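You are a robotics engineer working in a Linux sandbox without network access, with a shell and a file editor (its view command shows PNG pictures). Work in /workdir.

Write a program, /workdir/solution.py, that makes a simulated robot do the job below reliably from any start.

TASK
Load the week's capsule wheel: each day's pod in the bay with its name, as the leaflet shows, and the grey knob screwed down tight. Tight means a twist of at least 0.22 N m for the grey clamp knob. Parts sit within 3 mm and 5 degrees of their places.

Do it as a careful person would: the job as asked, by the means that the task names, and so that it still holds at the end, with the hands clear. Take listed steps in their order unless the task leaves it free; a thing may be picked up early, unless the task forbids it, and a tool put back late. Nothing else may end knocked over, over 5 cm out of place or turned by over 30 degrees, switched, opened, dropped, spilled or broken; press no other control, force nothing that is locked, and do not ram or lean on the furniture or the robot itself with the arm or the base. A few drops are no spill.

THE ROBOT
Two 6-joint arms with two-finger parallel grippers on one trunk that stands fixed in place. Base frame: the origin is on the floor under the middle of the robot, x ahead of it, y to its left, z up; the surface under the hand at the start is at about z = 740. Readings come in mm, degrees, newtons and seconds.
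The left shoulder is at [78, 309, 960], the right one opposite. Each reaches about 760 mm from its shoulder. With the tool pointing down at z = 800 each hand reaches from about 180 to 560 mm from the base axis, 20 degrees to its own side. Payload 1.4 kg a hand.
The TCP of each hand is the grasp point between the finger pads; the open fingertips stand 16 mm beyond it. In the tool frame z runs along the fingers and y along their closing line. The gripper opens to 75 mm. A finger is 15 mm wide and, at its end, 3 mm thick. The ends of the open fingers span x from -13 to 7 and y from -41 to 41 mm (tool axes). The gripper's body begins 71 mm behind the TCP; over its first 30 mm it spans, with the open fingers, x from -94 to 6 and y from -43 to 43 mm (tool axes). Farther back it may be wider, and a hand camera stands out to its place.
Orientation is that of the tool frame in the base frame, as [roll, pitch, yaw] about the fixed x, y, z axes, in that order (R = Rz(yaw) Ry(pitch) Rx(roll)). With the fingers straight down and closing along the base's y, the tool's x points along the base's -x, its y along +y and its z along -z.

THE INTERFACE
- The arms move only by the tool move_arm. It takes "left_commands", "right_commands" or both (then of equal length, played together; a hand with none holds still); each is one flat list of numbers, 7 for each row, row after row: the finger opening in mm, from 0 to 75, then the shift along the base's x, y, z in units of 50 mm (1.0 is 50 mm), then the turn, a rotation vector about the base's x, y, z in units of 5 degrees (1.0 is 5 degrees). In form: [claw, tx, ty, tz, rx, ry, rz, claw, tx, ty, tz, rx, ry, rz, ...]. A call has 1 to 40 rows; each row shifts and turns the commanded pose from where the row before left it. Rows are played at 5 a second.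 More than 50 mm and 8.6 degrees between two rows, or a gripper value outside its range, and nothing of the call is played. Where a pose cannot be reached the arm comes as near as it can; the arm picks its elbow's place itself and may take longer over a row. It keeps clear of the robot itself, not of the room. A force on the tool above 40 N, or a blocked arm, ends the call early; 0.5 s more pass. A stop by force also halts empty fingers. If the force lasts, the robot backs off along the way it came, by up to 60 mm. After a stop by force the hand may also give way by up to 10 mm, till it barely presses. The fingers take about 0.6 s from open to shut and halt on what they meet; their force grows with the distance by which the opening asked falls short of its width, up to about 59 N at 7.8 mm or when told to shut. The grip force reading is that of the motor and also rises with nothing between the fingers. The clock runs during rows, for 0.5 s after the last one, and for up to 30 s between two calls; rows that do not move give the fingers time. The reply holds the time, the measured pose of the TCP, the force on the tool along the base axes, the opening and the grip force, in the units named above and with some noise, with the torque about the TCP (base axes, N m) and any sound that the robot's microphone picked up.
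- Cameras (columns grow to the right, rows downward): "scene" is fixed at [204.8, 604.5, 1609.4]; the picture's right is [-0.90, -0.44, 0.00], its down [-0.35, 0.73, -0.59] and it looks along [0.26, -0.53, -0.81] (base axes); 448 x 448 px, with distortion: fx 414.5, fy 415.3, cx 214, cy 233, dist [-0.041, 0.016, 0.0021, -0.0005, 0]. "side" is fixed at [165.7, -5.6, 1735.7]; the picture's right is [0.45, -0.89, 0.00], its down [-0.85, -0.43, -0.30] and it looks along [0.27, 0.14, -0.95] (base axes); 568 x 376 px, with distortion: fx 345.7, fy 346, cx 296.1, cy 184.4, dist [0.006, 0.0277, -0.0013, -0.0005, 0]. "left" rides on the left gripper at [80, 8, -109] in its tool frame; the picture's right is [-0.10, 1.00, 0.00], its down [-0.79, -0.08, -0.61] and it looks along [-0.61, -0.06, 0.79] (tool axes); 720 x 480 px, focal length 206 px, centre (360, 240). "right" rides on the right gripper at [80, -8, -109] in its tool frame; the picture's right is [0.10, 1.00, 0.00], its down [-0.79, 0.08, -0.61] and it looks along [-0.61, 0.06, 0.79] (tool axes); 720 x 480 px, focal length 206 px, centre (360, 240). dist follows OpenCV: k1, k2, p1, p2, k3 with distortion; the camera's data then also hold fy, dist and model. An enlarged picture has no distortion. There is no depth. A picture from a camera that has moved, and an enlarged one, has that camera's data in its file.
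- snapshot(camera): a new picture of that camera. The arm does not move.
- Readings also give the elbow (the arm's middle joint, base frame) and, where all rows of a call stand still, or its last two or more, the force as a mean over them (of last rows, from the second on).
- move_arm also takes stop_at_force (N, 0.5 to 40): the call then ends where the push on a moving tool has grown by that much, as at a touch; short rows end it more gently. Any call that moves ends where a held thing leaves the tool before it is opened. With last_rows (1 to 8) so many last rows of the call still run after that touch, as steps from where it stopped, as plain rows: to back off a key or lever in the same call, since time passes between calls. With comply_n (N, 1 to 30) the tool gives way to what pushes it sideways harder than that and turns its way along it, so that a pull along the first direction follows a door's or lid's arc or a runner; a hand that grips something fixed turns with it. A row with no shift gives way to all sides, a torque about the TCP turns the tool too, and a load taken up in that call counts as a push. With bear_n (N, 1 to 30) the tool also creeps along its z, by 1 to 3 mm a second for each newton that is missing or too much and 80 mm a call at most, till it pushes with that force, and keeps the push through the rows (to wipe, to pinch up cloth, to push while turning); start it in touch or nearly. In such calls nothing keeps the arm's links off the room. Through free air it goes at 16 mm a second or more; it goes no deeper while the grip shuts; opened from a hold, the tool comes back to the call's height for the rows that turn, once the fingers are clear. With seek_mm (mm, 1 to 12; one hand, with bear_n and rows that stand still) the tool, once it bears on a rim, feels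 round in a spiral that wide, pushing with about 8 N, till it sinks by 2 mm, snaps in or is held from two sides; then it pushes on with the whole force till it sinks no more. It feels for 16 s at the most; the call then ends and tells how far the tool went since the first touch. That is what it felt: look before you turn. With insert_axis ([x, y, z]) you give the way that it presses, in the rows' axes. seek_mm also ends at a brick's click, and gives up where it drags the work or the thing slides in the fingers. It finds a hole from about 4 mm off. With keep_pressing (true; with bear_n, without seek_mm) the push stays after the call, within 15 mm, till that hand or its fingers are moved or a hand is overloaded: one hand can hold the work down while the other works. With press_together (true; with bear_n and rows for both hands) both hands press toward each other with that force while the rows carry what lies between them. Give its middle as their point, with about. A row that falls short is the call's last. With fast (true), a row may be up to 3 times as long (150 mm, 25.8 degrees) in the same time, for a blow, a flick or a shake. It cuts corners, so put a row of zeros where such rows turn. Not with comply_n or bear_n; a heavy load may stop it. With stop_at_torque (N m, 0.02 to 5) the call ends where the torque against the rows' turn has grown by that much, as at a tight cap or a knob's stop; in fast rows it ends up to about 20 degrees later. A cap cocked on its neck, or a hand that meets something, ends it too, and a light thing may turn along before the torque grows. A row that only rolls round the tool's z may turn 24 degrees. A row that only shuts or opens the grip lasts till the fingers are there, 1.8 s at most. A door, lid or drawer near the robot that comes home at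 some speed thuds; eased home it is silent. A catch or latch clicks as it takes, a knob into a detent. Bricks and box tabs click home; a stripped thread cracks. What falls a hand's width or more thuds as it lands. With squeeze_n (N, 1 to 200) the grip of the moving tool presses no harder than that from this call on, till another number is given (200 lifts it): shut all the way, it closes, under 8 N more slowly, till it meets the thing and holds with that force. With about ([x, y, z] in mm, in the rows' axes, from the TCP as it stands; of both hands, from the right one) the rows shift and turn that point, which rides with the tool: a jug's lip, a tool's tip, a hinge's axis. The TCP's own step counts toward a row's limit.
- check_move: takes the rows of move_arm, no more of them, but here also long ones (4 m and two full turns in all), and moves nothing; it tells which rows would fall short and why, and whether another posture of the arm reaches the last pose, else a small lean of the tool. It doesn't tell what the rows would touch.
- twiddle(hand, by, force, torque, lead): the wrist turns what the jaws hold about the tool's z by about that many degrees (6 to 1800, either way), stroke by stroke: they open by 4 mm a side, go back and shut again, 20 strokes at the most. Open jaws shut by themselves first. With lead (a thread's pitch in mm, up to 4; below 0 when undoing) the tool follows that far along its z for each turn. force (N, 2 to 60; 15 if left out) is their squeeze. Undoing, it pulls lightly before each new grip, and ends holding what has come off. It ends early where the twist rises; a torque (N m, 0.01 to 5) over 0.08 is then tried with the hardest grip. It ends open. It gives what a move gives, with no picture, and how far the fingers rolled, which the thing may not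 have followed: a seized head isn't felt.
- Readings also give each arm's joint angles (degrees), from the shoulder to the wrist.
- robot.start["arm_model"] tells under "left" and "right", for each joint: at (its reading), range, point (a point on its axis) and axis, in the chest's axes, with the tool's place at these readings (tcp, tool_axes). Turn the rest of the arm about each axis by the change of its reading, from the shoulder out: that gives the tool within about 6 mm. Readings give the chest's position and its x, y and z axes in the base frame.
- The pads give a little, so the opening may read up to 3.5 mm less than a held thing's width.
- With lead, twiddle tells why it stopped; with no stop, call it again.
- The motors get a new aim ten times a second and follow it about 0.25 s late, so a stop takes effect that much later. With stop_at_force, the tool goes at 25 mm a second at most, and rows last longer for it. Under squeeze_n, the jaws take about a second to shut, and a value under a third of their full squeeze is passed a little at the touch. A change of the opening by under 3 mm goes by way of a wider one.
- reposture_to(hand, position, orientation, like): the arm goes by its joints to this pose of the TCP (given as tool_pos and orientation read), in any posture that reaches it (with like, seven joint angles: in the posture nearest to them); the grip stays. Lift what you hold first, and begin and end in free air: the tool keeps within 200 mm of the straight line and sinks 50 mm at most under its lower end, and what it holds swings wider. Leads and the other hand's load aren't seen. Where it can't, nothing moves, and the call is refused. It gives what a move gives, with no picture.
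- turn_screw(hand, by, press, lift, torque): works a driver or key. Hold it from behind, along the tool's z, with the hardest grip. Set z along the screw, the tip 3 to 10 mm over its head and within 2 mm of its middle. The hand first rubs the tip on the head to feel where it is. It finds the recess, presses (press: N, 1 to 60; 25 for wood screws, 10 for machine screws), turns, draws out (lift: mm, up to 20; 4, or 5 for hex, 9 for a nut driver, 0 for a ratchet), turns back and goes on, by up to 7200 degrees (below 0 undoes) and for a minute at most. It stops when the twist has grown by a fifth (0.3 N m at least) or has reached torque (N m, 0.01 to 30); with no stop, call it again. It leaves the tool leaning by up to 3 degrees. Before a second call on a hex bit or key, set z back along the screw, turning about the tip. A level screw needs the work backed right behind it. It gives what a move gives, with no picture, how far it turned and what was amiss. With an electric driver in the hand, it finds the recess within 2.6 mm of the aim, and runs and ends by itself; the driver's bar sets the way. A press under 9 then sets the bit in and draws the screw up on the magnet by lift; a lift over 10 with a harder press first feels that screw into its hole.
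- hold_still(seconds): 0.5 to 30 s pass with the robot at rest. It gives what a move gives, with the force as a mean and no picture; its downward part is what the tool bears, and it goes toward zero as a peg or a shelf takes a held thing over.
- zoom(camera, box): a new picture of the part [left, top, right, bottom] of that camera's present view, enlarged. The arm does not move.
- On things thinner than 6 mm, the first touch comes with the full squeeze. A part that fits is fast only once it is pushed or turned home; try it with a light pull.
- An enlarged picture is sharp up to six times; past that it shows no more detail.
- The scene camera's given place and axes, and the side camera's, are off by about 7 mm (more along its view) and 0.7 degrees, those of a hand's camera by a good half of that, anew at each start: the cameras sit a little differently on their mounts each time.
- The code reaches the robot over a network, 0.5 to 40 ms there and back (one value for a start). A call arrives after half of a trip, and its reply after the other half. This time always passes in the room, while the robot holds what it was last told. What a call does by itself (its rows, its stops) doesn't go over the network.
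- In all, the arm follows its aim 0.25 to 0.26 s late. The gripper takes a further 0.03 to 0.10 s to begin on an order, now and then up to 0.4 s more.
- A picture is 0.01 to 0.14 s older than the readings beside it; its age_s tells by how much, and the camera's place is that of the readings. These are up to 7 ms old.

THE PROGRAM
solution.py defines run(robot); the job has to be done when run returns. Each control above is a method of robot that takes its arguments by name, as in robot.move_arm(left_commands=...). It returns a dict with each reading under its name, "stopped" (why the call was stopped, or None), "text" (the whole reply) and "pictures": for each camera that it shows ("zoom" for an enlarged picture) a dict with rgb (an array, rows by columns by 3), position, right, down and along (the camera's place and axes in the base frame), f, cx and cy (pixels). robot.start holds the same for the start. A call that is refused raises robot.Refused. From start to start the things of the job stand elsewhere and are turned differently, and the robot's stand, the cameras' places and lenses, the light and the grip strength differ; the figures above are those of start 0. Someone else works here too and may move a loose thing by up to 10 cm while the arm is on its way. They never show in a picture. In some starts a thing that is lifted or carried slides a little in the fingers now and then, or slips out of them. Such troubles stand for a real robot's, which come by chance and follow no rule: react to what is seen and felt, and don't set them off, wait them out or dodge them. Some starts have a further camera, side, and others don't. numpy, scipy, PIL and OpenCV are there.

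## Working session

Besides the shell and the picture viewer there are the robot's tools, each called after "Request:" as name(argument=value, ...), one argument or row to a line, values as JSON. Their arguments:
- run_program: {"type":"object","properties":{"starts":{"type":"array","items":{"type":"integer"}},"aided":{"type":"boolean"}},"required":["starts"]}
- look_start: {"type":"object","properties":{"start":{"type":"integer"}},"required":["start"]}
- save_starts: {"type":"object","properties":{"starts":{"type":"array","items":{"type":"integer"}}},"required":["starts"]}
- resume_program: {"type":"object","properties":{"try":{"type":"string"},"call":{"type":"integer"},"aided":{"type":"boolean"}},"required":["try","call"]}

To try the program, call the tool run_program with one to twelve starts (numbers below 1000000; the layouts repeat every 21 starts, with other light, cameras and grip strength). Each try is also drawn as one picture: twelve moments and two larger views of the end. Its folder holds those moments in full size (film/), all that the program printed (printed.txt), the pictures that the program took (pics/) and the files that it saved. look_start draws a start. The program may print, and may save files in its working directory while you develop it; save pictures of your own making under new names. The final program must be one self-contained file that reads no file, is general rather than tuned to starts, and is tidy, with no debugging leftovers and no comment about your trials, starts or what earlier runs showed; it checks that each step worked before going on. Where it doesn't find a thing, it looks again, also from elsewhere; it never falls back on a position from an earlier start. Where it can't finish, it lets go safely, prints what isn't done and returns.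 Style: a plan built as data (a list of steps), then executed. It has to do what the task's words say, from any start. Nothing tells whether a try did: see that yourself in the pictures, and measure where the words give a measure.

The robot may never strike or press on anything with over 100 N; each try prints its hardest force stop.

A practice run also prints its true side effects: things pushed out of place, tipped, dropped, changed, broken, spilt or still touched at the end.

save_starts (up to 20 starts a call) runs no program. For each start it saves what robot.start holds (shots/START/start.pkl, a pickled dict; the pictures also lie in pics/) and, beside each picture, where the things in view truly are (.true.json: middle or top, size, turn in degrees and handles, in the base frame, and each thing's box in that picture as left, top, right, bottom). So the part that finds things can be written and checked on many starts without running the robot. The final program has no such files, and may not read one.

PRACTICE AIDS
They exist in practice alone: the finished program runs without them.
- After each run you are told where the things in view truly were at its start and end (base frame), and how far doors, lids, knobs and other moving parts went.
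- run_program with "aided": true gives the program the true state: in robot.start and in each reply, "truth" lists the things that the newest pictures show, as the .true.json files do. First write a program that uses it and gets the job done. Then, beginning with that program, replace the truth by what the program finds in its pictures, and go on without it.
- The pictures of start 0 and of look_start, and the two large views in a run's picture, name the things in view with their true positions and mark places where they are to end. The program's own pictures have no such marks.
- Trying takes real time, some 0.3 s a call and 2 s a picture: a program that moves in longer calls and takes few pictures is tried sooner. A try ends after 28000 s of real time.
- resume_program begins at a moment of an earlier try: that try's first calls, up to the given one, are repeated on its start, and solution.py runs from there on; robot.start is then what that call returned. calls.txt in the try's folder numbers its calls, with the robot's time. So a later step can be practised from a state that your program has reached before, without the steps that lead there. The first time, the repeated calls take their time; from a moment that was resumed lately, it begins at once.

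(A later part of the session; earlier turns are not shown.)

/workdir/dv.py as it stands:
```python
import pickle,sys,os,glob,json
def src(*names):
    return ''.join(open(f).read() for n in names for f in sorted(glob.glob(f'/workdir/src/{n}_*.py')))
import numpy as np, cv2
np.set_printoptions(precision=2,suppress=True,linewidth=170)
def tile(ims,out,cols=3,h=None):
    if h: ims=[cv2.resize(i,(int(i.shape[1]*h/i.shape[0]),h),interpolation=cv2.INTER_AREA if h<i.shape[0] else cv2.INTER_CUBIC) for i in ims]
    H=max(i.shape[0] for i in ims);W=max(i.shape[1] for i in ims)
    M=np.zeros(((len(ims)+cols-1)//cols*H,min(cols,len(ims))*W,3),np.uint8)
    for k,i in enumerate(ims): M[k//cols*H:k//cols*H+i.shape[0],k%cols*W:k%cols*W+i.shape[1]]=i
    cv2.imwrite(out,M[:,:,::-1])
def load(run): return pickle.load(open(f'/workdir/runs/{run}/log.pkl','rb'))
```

```bash
cd /workdir && cat src/g_arm.py src/j_scene.py src/h_plan.py
```

```text
# ---------------------------------------------------------------- an arm with its camera

class Setback(Exception):
    """A step did not work out; the job looks again and starts that part anew."""


class Arm:
    """The joints' readings are off by degrees, so every look at the wheel refines a model of
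    those errors (a Kalman filter). The poses that go in and out are true ones, in the world."""

    BASE, ZERO, SAG, TOOL, SLACK = (slice(6 * i, 6 * i + 6) for i in range(5))
    DOUBT = np.array([(40, 40, 12, 0.3, 0.3, 6), (1.5,) * 6, (0, 0.1, 0.1, 0.25, 0.2, 0),
                      (1.5, 1.5, 1.5, 0.5, 0.5, 0.5), (0.15, 0.06, 0.08, 0.1, 0.12, 0.1)]).ravel()
    USUAL_SAG = (0, 0.15, 0.15, 0.45, 0.3, 0)
    DRAG = np.array([0.14, 0.35, 0.3, 0.25, 0.25, 0.22])  # how far a moving joint trails its aim

    def __init__(self, robot, side):
        self.robot, self.side, self.reply = robot, side, robot.start
        self.linkage = Linkage(robot.start["arm_model"][side], np.array(robot.start["chest position"]))
        self.wide = View(robot.start["pictures"][side])
        self.mount = inv(self.read) @ self.wide.stated
        self.aim, self.lead, self.claw = self.read, np.zeros(6), WIDE
        self.base = pose((TABLE - TABLE_HEIGHT) * UP)
        self.errors, self.doubt = np.zeros(30), np.diag(self.DOUBT ** 2)
        self.errors[self.SAG] = self.USUAL_SAG
        self.last_looked = self.joints
        self.white, self.knows_mount = np.ones(3), False
        self.find_fingers(self.wide)

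    def reading(self, name):
        return np.asarray(self.reply[f"{self.side}_{name}"], float)

    @property
    def read(self):
        rotation = Rotation.from_euler("xyz", self.reading("orientation"), degrees=True)
        return pose(self.reading("tool_pos"), rotation.as_matrix())

    @property
    def joints(self):
        return self.linkage.inverse(self.read)[0]

    @property
    def width(self):
        return float(self.reading("grip_width"))

    @property
    def pose(self):
        return self.truly(self.joints, self.errors)

    @property
    def camera(self):
        return self.pose @ self.mount

    # The model of the errors

    def slack_left(self, q):
        return np.exp(-np.abs(q - self.last_looked) / 8)

    def bend(self, q, errors):
        return errors[self.ZERO] + errors[self.SAG] * self.linkage.levers(q) + errors[self.SLACK] * self.slack_left(q)

    def truly(self, q, errors):
        tool = self.linkage.forward(q + self.bend(q, errors))
        return motion(errors[self.BASE]) @ self.base @ tool @ motion(errors[self.TOOL])

    def own(self, T):
        return inv(motion(self.errors[self.BASE]) @ self.base) @ T @ inv(motion(self.errors[self.TOOL]))

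    def room(self, T):
        return self.linkage.inverse(self.own(T), self.errors[self.ZERO])[1]

    def joints_for(self, T):
        q = true = self.linkage.inverse(self.own(T))[0]
        for _ in range(3):
            q = true - self.bend(q, self.errors)
        return q

    def rebase(self, wheel):
        """Start anew from a wheel that was found at this pose in what was the world so far."""
        self.base = inv(wheel) @ motion(self.errors[self.BASE]) @ self.base
        self.errors[self.BASE] = 0
        self.doubt_wheel((40, 40, 0, 0, 0, 6))

    def doubt_wheel(self, miss=(1, 1, 0, 0, 0, 2)):
        """Allow for the wheel having slid on the board by about that much."""
        self.doubt[self.BASE, self.BASE] += np.diag(np.square(miss) * (1, 1, 0, 0, 0, 1))

    def learn(self, wheel):
        """Take in a fit of the wheel, made from where the arm stands now."""
        q, kept = self.joints, np.ones(30)
        kept[self.SLACK] = self.slack_left(q)
        self.last_looked, self.errors = q, self.errors * kept
        self.doubt = self.doubt * np.outer(kept, kept) + np.diag((1 - kept ** 2) * self.DOUBT ** 2)
        self.doubt[self.SLACK, self.SLACK] += 0.05 ** 2 * np.eye(6)
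        noise = wheel.covariance + np.diag(np.square([0.1, 0.1, 0.2, 0.08, 0.08, 0.05]))
        miss_of = lambda errors: gap(np.eye(4), self.truly(q, errors) @ self.mount @ wheel.pose)
        errors = self.errors
        for _ in range(3):
            miss = miss_of(errors)
            jacobian = np.array([miss_of(errors + 0.01 * step) - miss for step in np.eye(30)]).T / 0.01
            expected = jacobian @ self.doubt @ jacobian.T + noise
            if errors is self.errors and miss @ np.linalg.solve(expected, miss) > 30:
                self.doubt_wheel(miss)
            gain = self.doubt @ jacobian.T @ np.linalg.inv(jacobian @ self.doubt @ jacobian.T + noise)
            errors = self.errors - gain @ (miss + jacobian @ (self.errors - errors))
        self.errors, self.doubt = errors, self.doubt - gain @ jacobian @ self.doubt

    # Moving

    def play(self, aims, still=1, **options):
        """Command these poses, one a row; returns why the arm stopped early, if it did."""
        aims = [*aims, *[aims[-1] if len(aims) else self.aim] * still]
        for first in range(0, len(aims), 40):
            chunk = aims[first:first + 40]
            steps = np.array([gap(a, b) for a, b in zip([self.aim, *chunk], chunk)])
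            rows = np.c_[np.full(len(chunk), self.claw), steps[:, :3] / 50, steps[:, 3:] / 5]
            self.reply = self.robot.move_arm(**{f"{self.side}_commands": rows.ravel().tolist()}, **options)
            if self.reply["stopped"]:
                self.aim, self.lead = self.read, np.zeros(6)
                return self.reply["stopped"]
            self.aim = chunk[-1]

    @property
    def course(self):
        """Where the joints would stand with nothing in the way."""
        return self.linkage.inverse(self.aim)[0] - self.lead

    def follow(self, path, stride, **options):
        """Go through the joint angles of a path, by at most the stride (mm) a row, easing in and out.
        The aim leads each joint by what its friction takes."""
        path = np.array([self.course, *path])
        fine = np.concatenate([np.linspace(a, b, 20, endpoint=False) for a, b in zip(path, path[1:])] + [path[-1:]])
        poses = self.linkage.forward(fine)
        steps = np.array([gap(a, b) for a, b in zip(poses, poses[1:])])
        rows = np.r_[0, np.cumsum(np.maximum(norm(steps[:, :3]) / stride, norm(steps[:, 3:]) / min(stride, 7.0)))]
        count = int(np.ceil(rows[-1])) + (rows[-1] > 1.5) + (rows[-1] == 0)
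        pace = np.ones(count)
        pace[[0, -1]] = 0.5
        marks = rows[-1] * np.r_[0, np.cumsum(pace)] / pace.sum()
        courses, aims = np.stack([np.interp(marks, rows, q) for q in fine.T], -1), []
        for before, q in zip(courses, courses[1:]):
            self.lead = np.clip(self.lead + 1.5 * (q - before), -self.DRAG, self.DRAG)
            aims.append(self.linkage.forward(q + self.lead))
        return self.play(aims, **options)

    def trim(self):
        """The rows are relative, so the robot's aim drifts from ours; call this at rest in free air."""
        self.aim = nudged(self.aim, 0.25 * gap(self.linkage.forward(self.course), self.read))

    def glide(self, T, stride=15.0, **options):
        """Take the tool to T along a straight line."""
        start = self.truly(self.course, self.errors)
        whole = gap(start, T)
        count = int(max(norm(whole[:3]) / 15, norm(whole[3:]) / 10)) + 1
        return self.follow([self.joints_for(nudged(start, whole * i / count)) for i in range(1, count + 1)], stride, **options)

    def shift(self, step, stride=10.0, **options):
        """Move the aim by a shift in the world's axes."""
        return self.glide(shifted(self.truly(self.course, self.errors), step), stride, **options)

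    def approach(self, T, offset):
        """Come to T from T shifted by the offset, every joint from one side, so that friction
        leaves much the same error each time."""
        start, goal = self.joints_for(shifted(T, offset)), self.joints_for(T)
        run_up = start - 4 * self.DRAG * (np.abs(goal - start) < 1.2)
        rise = max(T[2, 3] + offset[2] - self.pose[2, 3], 0) / offset[2]
        self.stop_check(self.follow([self.joints_for(shifted(self.pose, rise * offset)), run_up], 12, still=0))
        self.stop_check(self.follow([start, goal], 5))

    def stop_check(self, why):
        if why:
            raise Setback(why)

    def relax(self):
        """Stop pushing on whatever the hand touches."""
        self.follow([self.joints], 12)

    def set_claw(self, opening, **options):
        self.claw = float(opening)
        return self.play([], **options)

    # Looking

    def blockers(self):
        """The hand's own parts in its camera's frame, each with a margin."""
        return [(solid.moved(inv(self.mount)), 2.0) for solid in (*finger_solids(self.width), HOUSING)]

    def snapshot(self):
        return View(self.robot.snapshot(camera=self.side)["pictures"][self.side])

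    def zoom(self, points):
        """An enlarged picture that holds these points of the world."""
        pixels = np.clip(self.wide.pixels(apply(inv(self.camera), points)), 0, self.wide.size)
        low, high = pixels.min(0), pixels.max(0)
        half = self.wide.size * np.clip(((high - low) / self.wide.size).max(), 1 / 6, 1) / 2
        middle = np.clip((low + high) / 2, half, self.wide.size - half)
        reply = self.robot.zoom(camera=self.side, box=np.r_[middle - half, middle + half].tolist())
        return View(reply["pictures"]["zoom"])

    def find_fingers(self, view):
        """Learn where the camera sits on the hand, from how it sees the open fingers."""
        edges, guess = finger_edges(self.width), inv(self.mount)
        shifts = np.array(list(itertools.product(range(-12, 13, 2), range(-8, 9), range(-12, 13, 2))), float)
        fit = fit_edges(view, best_shift(view, guess, edges, shifts, 1.0), lambda eye: edges, [],
                        (8, 8, 8, 0.4, 0.4, 0.4), (3, 2, 1.5, 1))
        if fit.share > 0.6:
            self.mount, self.knows_mount = inv(fit.pose), True


# ---------------------------------------------------------------- what is known of the table

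class Scene:
    def __init__(self):
        self.pods = [Pod(day, index, *colour) for index, (day, *colour) in enumerate(WEEK)]
        self.knob = Knob()
        self.parts = [*self.pods, self.knob]
        self.board, self.held = np.eye(4), None

    def solids(self, without=None):
        if self.held:
            self.held.part.pose = self.held.place
        return [solid.moved(part.pose) for part in self.parts
                if part is not without and part.pose is not None for solid in part.solids]

    def obstacles(self, without=None):
        """The table and the board, then all that stands on them."""
        return [solid.moved(self.board) for solid in (*SURFACES, PIN, LEAFLET)] + WHEEL + self.solids(without)

    def blockers(self, arm, without=None, fixed=POST):
        camera = inv(arm.camera)
        return arm.blockers() + [(solid.moved(camera), 1.5) for solid in fixed + self.solids(without)]

    # The wheel

    def see_wheel(self, arm):
        """Look at the wheel where it is expected and calibrate the arm by it; returns the view."""
        guess, blockers = inv(arm.camera), self.blockers(arm)
        if len(rim_edges(arm.camera[:3, 3]).seen(arm.wide, guess, blockers).points) < 50:
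            return None
        view = arm.zoom(ring(WHEEL_RADIUS + 15, 10, 12))
        fit = fit_edges(view, guess, wheel_edges, blockers, WHEEL_SPREAD, REACHES)
        if fit.share < 0.85:
            fit = max(fit, track(view, guess, wheel_edges, blockers, WHEEL_SPREAD, 33), key=lambda fit: fit.share)
            fit = fit_edges(view, fit.pose, wheel_edges, blockers, WHEEL_SPREAD, REACHES)
        if fit.share < 0.65:
            return None
        arm.learn(fit)
        return view

    def find_wheel(self, arm):
        """Search all that the arm sees for the wheel; returns where it stood in the world so far."""
        for spot, radius in find_discs(arm.snapshot(), arm, BAY_FLOOR, range(84, 135, 5))[:3]:
            view, blockers = arm.zoom(ring(radius + 25, 0, 12) + spot), arm.blockers()
            middle = spot + (1 - WHEEL_RADIUS / radius) * (arm.camera[:3, 3] - spot)
            T = fit_whole_wheel(view, inv(arm.camera) @ pose(middle - BAY_FLOOR * UP), blockers)
            if T is None:
                continue
            blockers += [(solid.moved(T @ part.pose), 1.5) for part in self.parts if part.placed for solid in part.solids]
            fit = fit_edges(view, T, wheel_edges, blockers, WHEEL_SPREAD, REACHES)
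            if fit.share > 0.6:
                found = arm.camera @ fit.pose
                found = pose(found[:3, 3] * (1, 1, 0), turn(2, heading_of(found)))
                arm.rebase(found)
                arm.learn(fit)
                arm.white = white_of(view, fit.pose)
                return found

    def check_bays(self, arm, view):
        """Take every pod that the view shows out of its seat as loose again; returns those seen seated."""
        seated = []
        for pod in self.pods:
            guess, blockers = inv(arm.camera) @ pod.goal, self.blockers(arm, pod, WHEEL)
            if pod.placed and len(Pod.edges(inv(guess)[:3, 3]).seen(view, guess, blockers).points) > 50:
                fit = fit_edges(view, guess, Pod.edges, blockers, (3, 3, 3, 3, 3, 3), REACHES)
                if fit.share > 0.5 and pod.is_seated(arm.camera @ fit.pose):
                    seated.append(pod)
                else:
                    pod.placed = False
        return seated

    # The loose parts

    def measure(self, arm, part, spot, known=None):
        """Enlarge a spot and measure the part's pose there; None if it is not there."""
        view, camera = arm.zoom(np.r_[ring(55, -12, 8), ring(55, 20, 8)] + spot), arm.camera
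        blockers = self.blockers(arm, part, WHEEL)
        guess = inv(camera) @ (pose(spot) if known is None else known)
        fits = [] if known is None else [fit_edges(view, guess, part.edges, blockers, part.spread, REACHES)]
        if not fits or fits[0].share < 0.85:
            if part is self.knob or known is not None:
                fits.append(track(view, guess, part.edges, blockers, part.spread, 22))
            if part is not self.knob:
                blobs = [blob for blob in pod_blobs(view, camera, arm.white, part, spot[2]) if norm(blob.spot - spot) < 60]
                fits += [fit_edges(view, start, Pod.edges, blockers, part.spread, REACHES)
                         for blob, count in zip(blobs, (4, 2, 1)) for start in pod_guesses(blob, camera, count)]
        for fit in sorted((fit for fit in fits if fit.share > 0.6), key=lambda fit: -fit.share * fit.count ** 0.25):
            if part is self.knob:
                return camera @ fit.pose
            colours = colours_at(view, apply(fit.pose, 0.6 * Pod.cloud), blockers)
            if len(colours) > 10 and tinted(part, colours[None], arm.white, 0.6).mean() > 0.4:
                return camera @ lid_up(view, fit.pose, blockers, None if known is None else guess)

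    def grounded(self, arm, part, T):
        """From afar the distance is the least certain: slide T along the line of sight till it rests."""
        sight = T[:3, 3] - arm.camera[:3, 3]
        poses = pose(T[:3, 3] + np.linspace(-0.06, 0.06, 61)[:, None] * sight, T[:3, :3])
        obstacles = self.obstacles(part)
        touching = clearance(poses, part.cloud, obstacles[:2] + WHEEL[:1]) < 0
        if touching[0]:
            return None
        if norm(T[:2, 3]) > WHEEL_RADIUS and touching.any():
            return poses[touching.argmax()]
        return T if clearance(T[None], part.cloud, obstacles)[0] < 10 else None

    def candidates(self, arm, view, part):
        """The spots of a wide view that may hold the part, the likeliest first."""
        if part is self.knob:
            spots = [spot for spot, _ in find_discs(view, arm, 0, (38.5, 41))]
        else:
            spots = [blob.spot for blob in pod_blobs(view, arm.camera, arm.white, part, 10)]
        chosen = []
        for spot in spots:
            own = apply(inv(arm.base), spot)[:2]
            in_zone = ((WORK_ZONE[0] < own) & (own < WORK_ZONE[1])).all()
            printed = apply(inv(self.board), spot)[0] > BOARD_HIGH[0] + 35
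            if in_zone and not printed and all(norm(spot - other) > 25 for other in chosen):
                chosen.append(spot)
        return chosen[:4]

    def search(self, arms, parts):
        """Locate the parts from where the arms stand; returns those that were not found."""
        views = [arm.snapshot() for arm in arms]
        for part in parts:
            sightings = [(rank + norm(spot - arm.camera[:3, 3]) / 400, arm, spot) for arm, view in zip(arms, views)
                         for rank, spot in enumerate(self.candidates(arm, view, part))]
            part.pose = None
            for _, arm, spot in sorted(sightings, key=lambda sighting: sighting[0]):
                T = self.measure(arm, part, spot)
                part.pose = None if T is None else self.grounded(arm, part, T)
                if part.pose is not None:
                    break
        return [part for part in parts if part.pose is None]


# ---------------------------------------------------------------- planning a part's way home

HOVER = 40.0
PICK_ROOM, PLACE_ROOM = 9.0, 4.0  # the gap beside a part for each open finger


def clearance(poses, cloud, solids):
    """For each pose, how far the cloud of points stays from the solids."""
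    points = apply(poses, cloud)
    return np.min([solid.distance(points).min(-1) for solid in solids], axis=0)


def resting(part, rotation, spot):
    """The part's pose when it stands, so turned, on a spot of the board or the table."""
    return pose(np.asarray(spot) - (part.cloud @ rotation.T)[:, 2].min() * UP, rotation)


def way_in(tool):
    """The direction in which open fingers come and go: upward, but between their own planes."""
    closing = tool[..., :3, 1]
    return unit(UP - closing * closing[..., 2:])


def opening_for(width, room):
    return float(min(width + 2 * room, WIDE))


class Transfer:
    """One pick and place: who holds the part how (the tool in the part's frame), and where it goes."""

    def __init__(self, arm, part, grip, width, target, final):
        self.arm, self.part, self.grip, self.width, self.target, self.final = arm, part, grip, width, target, final

    def tool_for(self, place):
        return place @ self.grip

    @property
    def place(self):
        """Where the part is while it is held."""
        return self.arm.pose @ inv(self.grip)


class Planner:
    """Finds the cheapest chain of transfers from a part's place to its goal. Between two
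    transfers the part stands on a free spot, where either arm can take it anew."""

    def __init__(self, arms, scene, part, held=None):
        self.arms, self.part, self.held, self.board = arms, part, held, scene.board
        self.obstacles = scene.obstacles(part)
        grips = part.grips
        self.grips = grips if held is None else Grips([*grips.poses, held.grip], [*grips.widths, held.width], [*grips.costs, 0])

    def stands(self):
        """Poses in which the part could stand on free spots, and a cost for how crowded they are."""
        on_board = [(x, y, 0) for x in (-65, -20, 25, 70) for y in range(-270, 271, 30)]
        on_table = [(BOARD_LOW[0] - 55, y, TABLE) for y in range(-270, 271, 45)]
        spots = apply(self.board, on_board + on_table)
        room = clearance(pose(spots + 3 * UP), np.zeros((1, 3)), self.obstacles[2:]) - self.part.radius
        chosen = []
        for i in np.argsort(norm(spots[:, :2] + (60, 0)) - 2 * np.minimum(room, 45)):
            if room[i] > 14 and len(chosen) < 10 and (norm(spots[chosen] - spots[i]) > 65).all():
                chosen.append(i)
        rests = self.part.rests[:1] if tilt_of(self.part.pose) < 45 else self.part.rests
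        stands = [(resting(self.part, turn(2, yaw) @ rest, spots[i]), max(40 - room[i], 0) / 100)
                  for i in chosen for rest in rests for yaw in range(0, 360, 30)]
        return [place for place, _ in stands], np.array([cost for _, cost in stands])

    def reach_costs(self, arm, places, least_room):
        """The cost of each grip at each place, by the hand's slant and the joints' room."""
        tools = places[:, None] @ self.grips.poses
        slant, askew = 180 - tilt_of(tools), np.degrees(np.arcsin(np.minimum(np.abs(tools[..., 2, 1]), 1)))
        likely = (slant < 66) & (askew < 40)
        room = np.minimum(arm.room(tools[likely]), arm.room(shifted(tools[likely], HOVER * UP)) + 1)
        costs = np.full(likely.shape, np.inf)
        costs[likely] = np.where(room > least_room, 0.06 * np.maximum(10 - room, 0) + 0.6 * np.maximum(3 - room, 0), np.inf)
        return costs + 0.5 + (slant / 55) ** 2 + (askew / 40) ** 2 + self.grips.costs / 2

    def aversion(self, arm, failures):
        """A grip like one that has failed costs more."""
        costs = np.zeros(len(self.grips.costs))
        for failure in failures:
            unlike = norm((self.grips.poses - failure.grip)[:, :3, :3].reshape(-1, 9))
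            costs += 0.5 * (failure.arm is arm) * np.exp(-(unlike / 0.5) ** 2)
        return costs

    def goal_costs(self, arm):
        """The camera should look down on the goal. A pod goes in by its parallel faces, and
        level if it can; the knob needs room for a first turn."""
        goals = self.part.goals
        sight = (goals[:, None] @ self.grips.poses)[..., 2, :3] @ unit(arm.mount[:3, 3])
        costs = (np.maximum(np.degrees(np.arccos(sight)) - 50, 0) / 25) ** 2 + self.aversion(arm, self.part.bad_fits)
        if isinstance(self.part, Pod):
            costs += 0.1 * Pod.LEANS[:, None] + np.where(self.grips.widths == Pod.DEPTH, 0, np.inf)
            return costs + self.reach_costs(arm, goals, 0)
        return costs + np.maximum(*(self.reach_costs(arm, goals @ pose(rotation=turn(2, -angle)), 0) for angle in (0, FIRST_TURN)))

    def clutter_costs(self, arm, place, grips, final):
        """The cost of how closely the hand passes other things, for some grips at one place."""
        tools, costs = place @ self.grips.poses[grips], np.empty(len(grips))
        for width in np.unique(self.grips.widths[grips]):
            same = self.grips.widths[grips] == width
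            cloud = gripper_cloud(opening_for(width, PLACE_ROOM if final else PICK_ROOM), arm.mount)
            free = np.min([clearance(shifted(tools[same], lift * way_in(tools[same])), cloud, self.obstacles)
                           for lift in (0, 15)], axis=0)
            own = clearance(tools[same], cloud, [solid.moved(place) for solid in self.part.solids])
            tight = (np.maximum((3.5 if final else 8) - free, 0) / 5) ** 2 + 1.5 * np.maximum(0.5 - free, 0)
            costs[same] = np.where((free > -3) & (own > 0), tight, np.inf)
        return costs

    def first_costs(self, arm):
        """A held part stays in its grip."""
        if self.held:
            return np.r_[np.full(len(self.grips.costs) - 1, np.inf), 0 if arm is self.held.arm else np.inf]
        return self.reach_costs(arm, self.part.pose[None], -2)[0] + self.aversion(arm, self.part.bad_picks)

    def next_transfer(self, home=True):
        """The first transfer of the way home, or else of the way to any free spot; None if there is none."""
        stands, crowding = self.stands()
        places = np.array([self.part.pose, *stands, *self.part.goals])
        first_goal = len(stands) + 1
        costs = np.stack([np.vstack([self.first_costs(arm), self.reach_costs(arm, places[1:first_goal], 0) + crowding[:, None],
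                                     self.goal_costs(arm)]) for arm in self.arms], 1)
        checked = {(0, hand) for hand in range(len(self.arms)) if self.held}
        while True:
            remaining = np.where((np.arange(len(places)) >= first_goal) == home, 0, np.inf)
            for _ in range(5 if home else 1):
                onward = (costs[1:] + remaining[1:, None, None]).min(0)
                if home:
                    remaining[:first_goal] = (costs[:first_goal] + onward).min((1, 2))
            if np.isinf((costs[0] + onward).min()):
                return None
            legs, at = [], 0
            while not legs or (home and at < first_goal and len(legs) < 5):
                hand, grip = np.unravel_index((costs[at] + onward).argmin(), onward.shape)
                legs.append((at, 1 + (costs[1:, hand, grip] + remaining[1:]).argmin(), hand, grip))
                at = legs[-1][1]
            unchecked = {(place, hand) for start, end, hand, _ in legs for place in (start, end)} - checked
            if not unchecked:
                _, end, hand, grip = legs[0]
                return Transfer(self.arms[hand], self.part, self.grips.poses[grip], self.grips.widths[grip],
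                                places[end], end >= first_goal)
            for at, hand in unchecked:
                grips = np.flatnonzero(np.isfinite(costs[at, hand]))
                costs[at, hand, grips] += self.clutter_costs(self.arms[hand], places[at], grips, at >= first_goal)
            checked |= unchecked
```

```bash
cd /workdir && cat exp/dev.py exp/traces.py exp/tail.py; cat rp.py t2.py
```

```text
# ======== development harness (not part of the final program)
import pickle,time,traceback,os
np.set_printoptions(precision=1,suppress=True,linewidth=200)
LOGF=open('log.txt','w') if 'OFFLINE' not in globals() else None
NOW=[0,0]
def log(*a): print(f'[{NOW[0]} {NOW[1]:.0f}s]',*a,file=LOGF,flush=True)
def small(r):
    r=dict(r); r['pictures']={k:dict(v,rgb=cv2.imencode('.png',np.ascontiguousarray(v['rgb']),[cv2.IMWRITE_PNG_COMPRESSION,1])[1]) for k,v in r.get('pictures',{}).items()}; return r
class Recorder:
    def __init__(s,robot):
        s.r=robot; s.start=robot.start; s.Refused=robot.Refused; s.f=open('rec.pkl','wb'); pickle.dump(('start',{},small(robot.start)),s.f)
    def __getattr__(s,name):
        def call(**k):
            r=getattr(s.r,name)(**k); pickle.dump((name,k,small(r)),s.f); s.f.flush(); NOW[0]+=1; NOW[1]=r.get('clock',NOW[1])
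            if r.get('stopped'): log('STOPPED',r['stopped'])
            for l in r['text'].split('\n'):
                if 'sound' in l or 'hear' in l or 'microphone' in l: log('SOUND',l[:150])
            return r
        return call
def P(T): return 'None' if T is None else f'{T[:3,3]} h{heading_of(T):.1f} t{tilt_of(T):.1f}'
def show(x):
    if isinstance(x,np.ndarray): return P(x) if x.shape==(4,4) else str(x) if x.size<8 else ''
    if isinstance(x,Arm): return x.side
    if isinstance(x,(Pod,Knob)): return x.name[:3]
    if isinstance(x,Fit): return f'fit{x.share:.2f}/{x.count}'
    if isinstance(x,Transfer): return f'<{x.arm.side} {x.part.name[:3]} w{x.width} slant{180-tilt_of(x.target@x.grip):.0f} room{x.arm.room(x.target@x.grip):.0f} {"FINAL" if x.final else P(x.target)}>'
    if isinstance(x,(list,tuple)): return '['+','.join(map(show,x))+']' if len(x)<9 else ''
    if isinstance(x,float): return f'{x:.2f}'
    return str(x) if x is None or isinstance(x,(int,str,bool,np.bool_)) else ''
def trace(cls,*names,before=False):
    for name in names:
        if not hasattr(cls,name): continue
        def wrap(f,name=name):
            def g(s,*a,**k):
                if before: log('>',name,*map(show,a))
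                try: r=f(s,*a,**k)
                except Setback as e:
                    if not hasattr(e,'told'): log('SETBACK in',name,e); e.told=1
                    raise
                if not before: log('  ',name,*map(show,a[:3] if name!='measure' or len(a)<4 else a[:2]),'->',show(r),*([gap(a[3],r)] if name=='measure' and len(a)>3 and r is not None else []),LAST[0] if name=='measure' else '')
                return r
            return g
        setattr(cls,name,wrap(getattr(cls,name)))
LAST=['']
_fe=fit_edges
def fit_edges(view,*a):
    f=_fe(view,*a)
    if len(LAST)<2 or LAST[1] is not view or f.share>LAST[2]: LAST[:]=show(f),view,f.share
    return f
_learn=Arm.learn
def learn(s,f): log('   learn',s.side,show(f),gap(np.eye(4),s.camera@f.pose)); _learn(s,f)
Arm.learn=learn
exec(open('/workdir/exp/traces.py').read()) if 'OFFLINE' in globals() else None
def save(job):
    if LOGF is None: return
    sc=job.scene; h=sc.held
    st=dict(arms=[{k:v for k,v in vars(a).items() if k not in('robot','linkage','wide','reply')} for a in job.arms],start=small(job.arms[0].robot.start),
        parts=[(p.pose,p.placed) for p in sc.parts],board=sc.board,job={k:v for k,v in vars(job).items() if isinstance(v,(int,float,bool))},
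        held=h and (job.arms.index(h.arm),sc.parts.index(h.part),h.grip,h.width,h.target,h.final))
    pickle.dump(st,open(f'state_{NOW[0]}.pkl','wb')); log('saved')
def restore(robot,path):
    st=pickle.load(open(path,'rb')); now=robot.start; s0=dict(st['start']); s0['pictures']={k:dict(v,rgb=cv2.imdecode(v['rgb'],1)) for k,v in s0['pictures'].items()}
    robot.start=s0; job=Job(robot); sc=job.scene; NOW[0]=int(path.split('_')[-1][:-4])
    r=robot.hold_still(seconds=.5)
    for a,d in zip(job.arms,st['arms']): vars(a).update(d); a.reply=r
    for p,(T,pl) in zip(sc.parts,st['parts']): p.pose,p.placed=T,pl
    sc.board=st['board']; vars(job).update(st['job']); job.calibrated=list(job.arms)
    if st['held']: i,j,*rest=st['held']; sc.held=Transfer(job.arms[i],sc.parts[j],*rest)
    return job
trace(Scene,'find_wheel','measure','search','check_bays')
trace(Planner,'next_transfer')
def saving(name):
    f=getattr(Job,name)
    def g(s,*a,**k): save(s); return f(s,*a,**k)
    setattr(Job,name,g)
for n in('seat','mount','tighten','fit_in'): saving(n)
trace(Job,'calibrate','seat','mount','tighten','inspect','pick','stand','fit_in','recover','survey','release',before=True)
trace(Job,'travel')
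_approach=Arm.approach
def approach(s,T,*a):
    r=_approach(s,T,*a); log('   approach miss',gap(T,s.pose)); return r
Arm.approach=approach
_trim=Arm.trim
def trim(s): log('   trim',gap(s.linkage.forward(s.course), s.read)); _trim(s)
Arm.trim=trim
_run=run
def run(robot):
    t0=time.process_time()
    try: _run(Recorder(robot))
    except Exception: log(traceback.format_exc()); raise
    finally: log('cpu',round(time.process_time()-t0))
from dv import *
OFFLINE=True
exec(src(*'abcefghijklm')); exec(open('/workdir/exp/dev.py').read())
def big(r):
    r=dict(r); r['pictures']={k:dict(v,rgb=cv2.imdecode(v['rgb'],1)) for k,v in r.get('pictures',{}).items()}; return r
def records(run):
    f=open(glob.glob(f'/workdir/runs/{run}*/rec.pkl')[0] if not os.path.exists(f'/workdir/runs/{run}') else f'/workdir/runs/{run}/rec.pkl','rb'); out=[]
    while True:
        try: out.append(pickle.load(f))
        except EOFError: return out
class End(BaseException): pass
class Replay:
    Refused=KeyError
    def __init__(s,rec,stop=None): s.rec=rec; s.i=0; s.start=big(rec[0][2]); s.stop=stop or len(rec); s.last=0
    def segment(s):
        j=s.last+1
        while j<len(s.rec) and s.rec[j][0] in('zoom','snapshot'): yield j; j+=1
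    def give(s,j):
        s.i=j; NOW[:]=j,s.rec[j][2].get('clock',0)
        if j>=s.stop: raise End
        return big(s.rec[j][2])
    def snapshot(s,camera):
        js=[j for j in s.segment() if s.rec[j][0]=='snapshot' and s.rec[j][1]['camera']==camera]
        if not js: js=[j for j in range(s.last,0,-1) if s.rec[j][0]=='snapshot' and s.rec[j][1]['camera']==camera]; print('(old snapshot)')
        return s.give(next((j for j in js if j>s.i),js[0]))
    def zoom(s,camera,box):
        js=[j for j in s.segment() if s.rec[j][0]=='zoom' and s.rec[j][1]['camera']==camera]
        d=lambda j:np.abs(np.array(s.rec[j][1]['box'])-box).max()/(box[2]-box[0])
        j=min(js,key=lambda j:d(j)+.01*(j<=s.i)) if js else None
        if j is not None and d(j)<.25: return s.give(j)
        print('(made-up zoom)'); r=s.snapshot(camera); p=dict(r['pictures'][camera]); k=720/(box[2]-box[0])
        p['rgb']=cv2.warpAffine(p['rgb'],np.array([[k,0,-k*box[0]+(k-1)/2],[0,k,-k*box[1]+(k-1)/2]]),(720,480),flags=cv2.INTER_CUBIC); p['f']*=k; p['cx']=(p['cx']-box[0])*k; p['cy']=(p['cy']-box[1])*k
        return dict(r,pictures={'zoom':p})
    def __getattr__(s,name):
        def call(**k):
            j=max([s.last,*s.segment()])+1
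            if j>=len(s.rec): raise End
            s.last=j; return s.give(j)
        return call
FITS=[]
exec(open("/workdir/exp/traces.py").read()) if 0 else None
_fit=fit_edges
def fit_edges(view,guess,edges_of,blockers,*a):
    f=_fit(view,guess,edges_of,blockers,*a); FITS.append((NOW[0],view,f,edges_of,blockers,guess)); del FITS[:-60]; return f
def drawn(n,view,f,edges_of,blockers,guess=None):
    im=view.rgb.astype(np.uint8).copy(); E=edges_of(inv(f.pose)[:3,3]).seen(view,f.pose,blockers)
    for u in view.pixels(apply(f.pose,E.points)): cv2.circle(im,tuple(int(round(a*16)) for a in u),20,(0,255,255),-1,cv2.LINE_AA,4)
    cv2.putText(im,f'{n} {f.share:.2f}/{f.count}',(8,30),0,1,(255,0,255),2); return im
def sheet(first=0,last=1e9,cols=3,h=320):
    best={}
    for e in FITS:
        if first<=e[0]<=last and (e[0] not in best or e[2].share>=best[e[0]][2].share): best[e[0]]=e
    tile([drawn(*e) for e in best.values()],'/workdir/v/a.png',cols,h)
def pics(rec,ns,cols=3,h=320): tile([list(big(rec[n][2])['pictures'].values())[0]['rgb'] for n in ns],'/workdir/v/a.png',cols,h)
from rp import *
import rp
rec=records(sys.argv[1]); ns=eval(sys.argv[2]); a,b=min(ns),max(ns)
_log=rp.log
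rp.log=lambda *x: _log(*x) if a<=NOW[0]<=b and len(sys.argv)>4 else None
keep={}
_f=rp.fit_edges
def fe(*x):
    f=_f(*x); e=rp.FITS[-1]
    if e[0] in ns and (e[0] not in keep or f.share>=keep[e[0]][2].share): keep[e[0]]=e
    return f
rp.fit_edges=fe
R=Replay(rec,b+1)
states=sorted(int(f.split('_')[-1][:-4]) for f in glob.glob(f'runs/{sys.argv[1]}/state_*.pkl')); states=[s for s in states if s<a]
try:
    if states:
        R.last=max(j for j in range(states[-1]+1) if rec[j][0] not in('zoom','snapshot')); R.i=states[-1]; R.hold_still=lambda seconds: rec[R.last][2]
        job=restore(R,f'runs/{sys.argv[1]}/state_{states[-1]}.pkl'); rp.Job=lambda robot:job
        job.inspected=job.inspected
    run(R)
except End: pass
tile([drawn(*keep[n]) if n in keep else list(big(rec[n][2])['pictures'].values())[0]['rgb'] for n in ns if rec[n][0] in('zoom','snapshot')],'v/a.png',int(sys.argv[3]) if len(sys.argv)>3 else 3,360)
```

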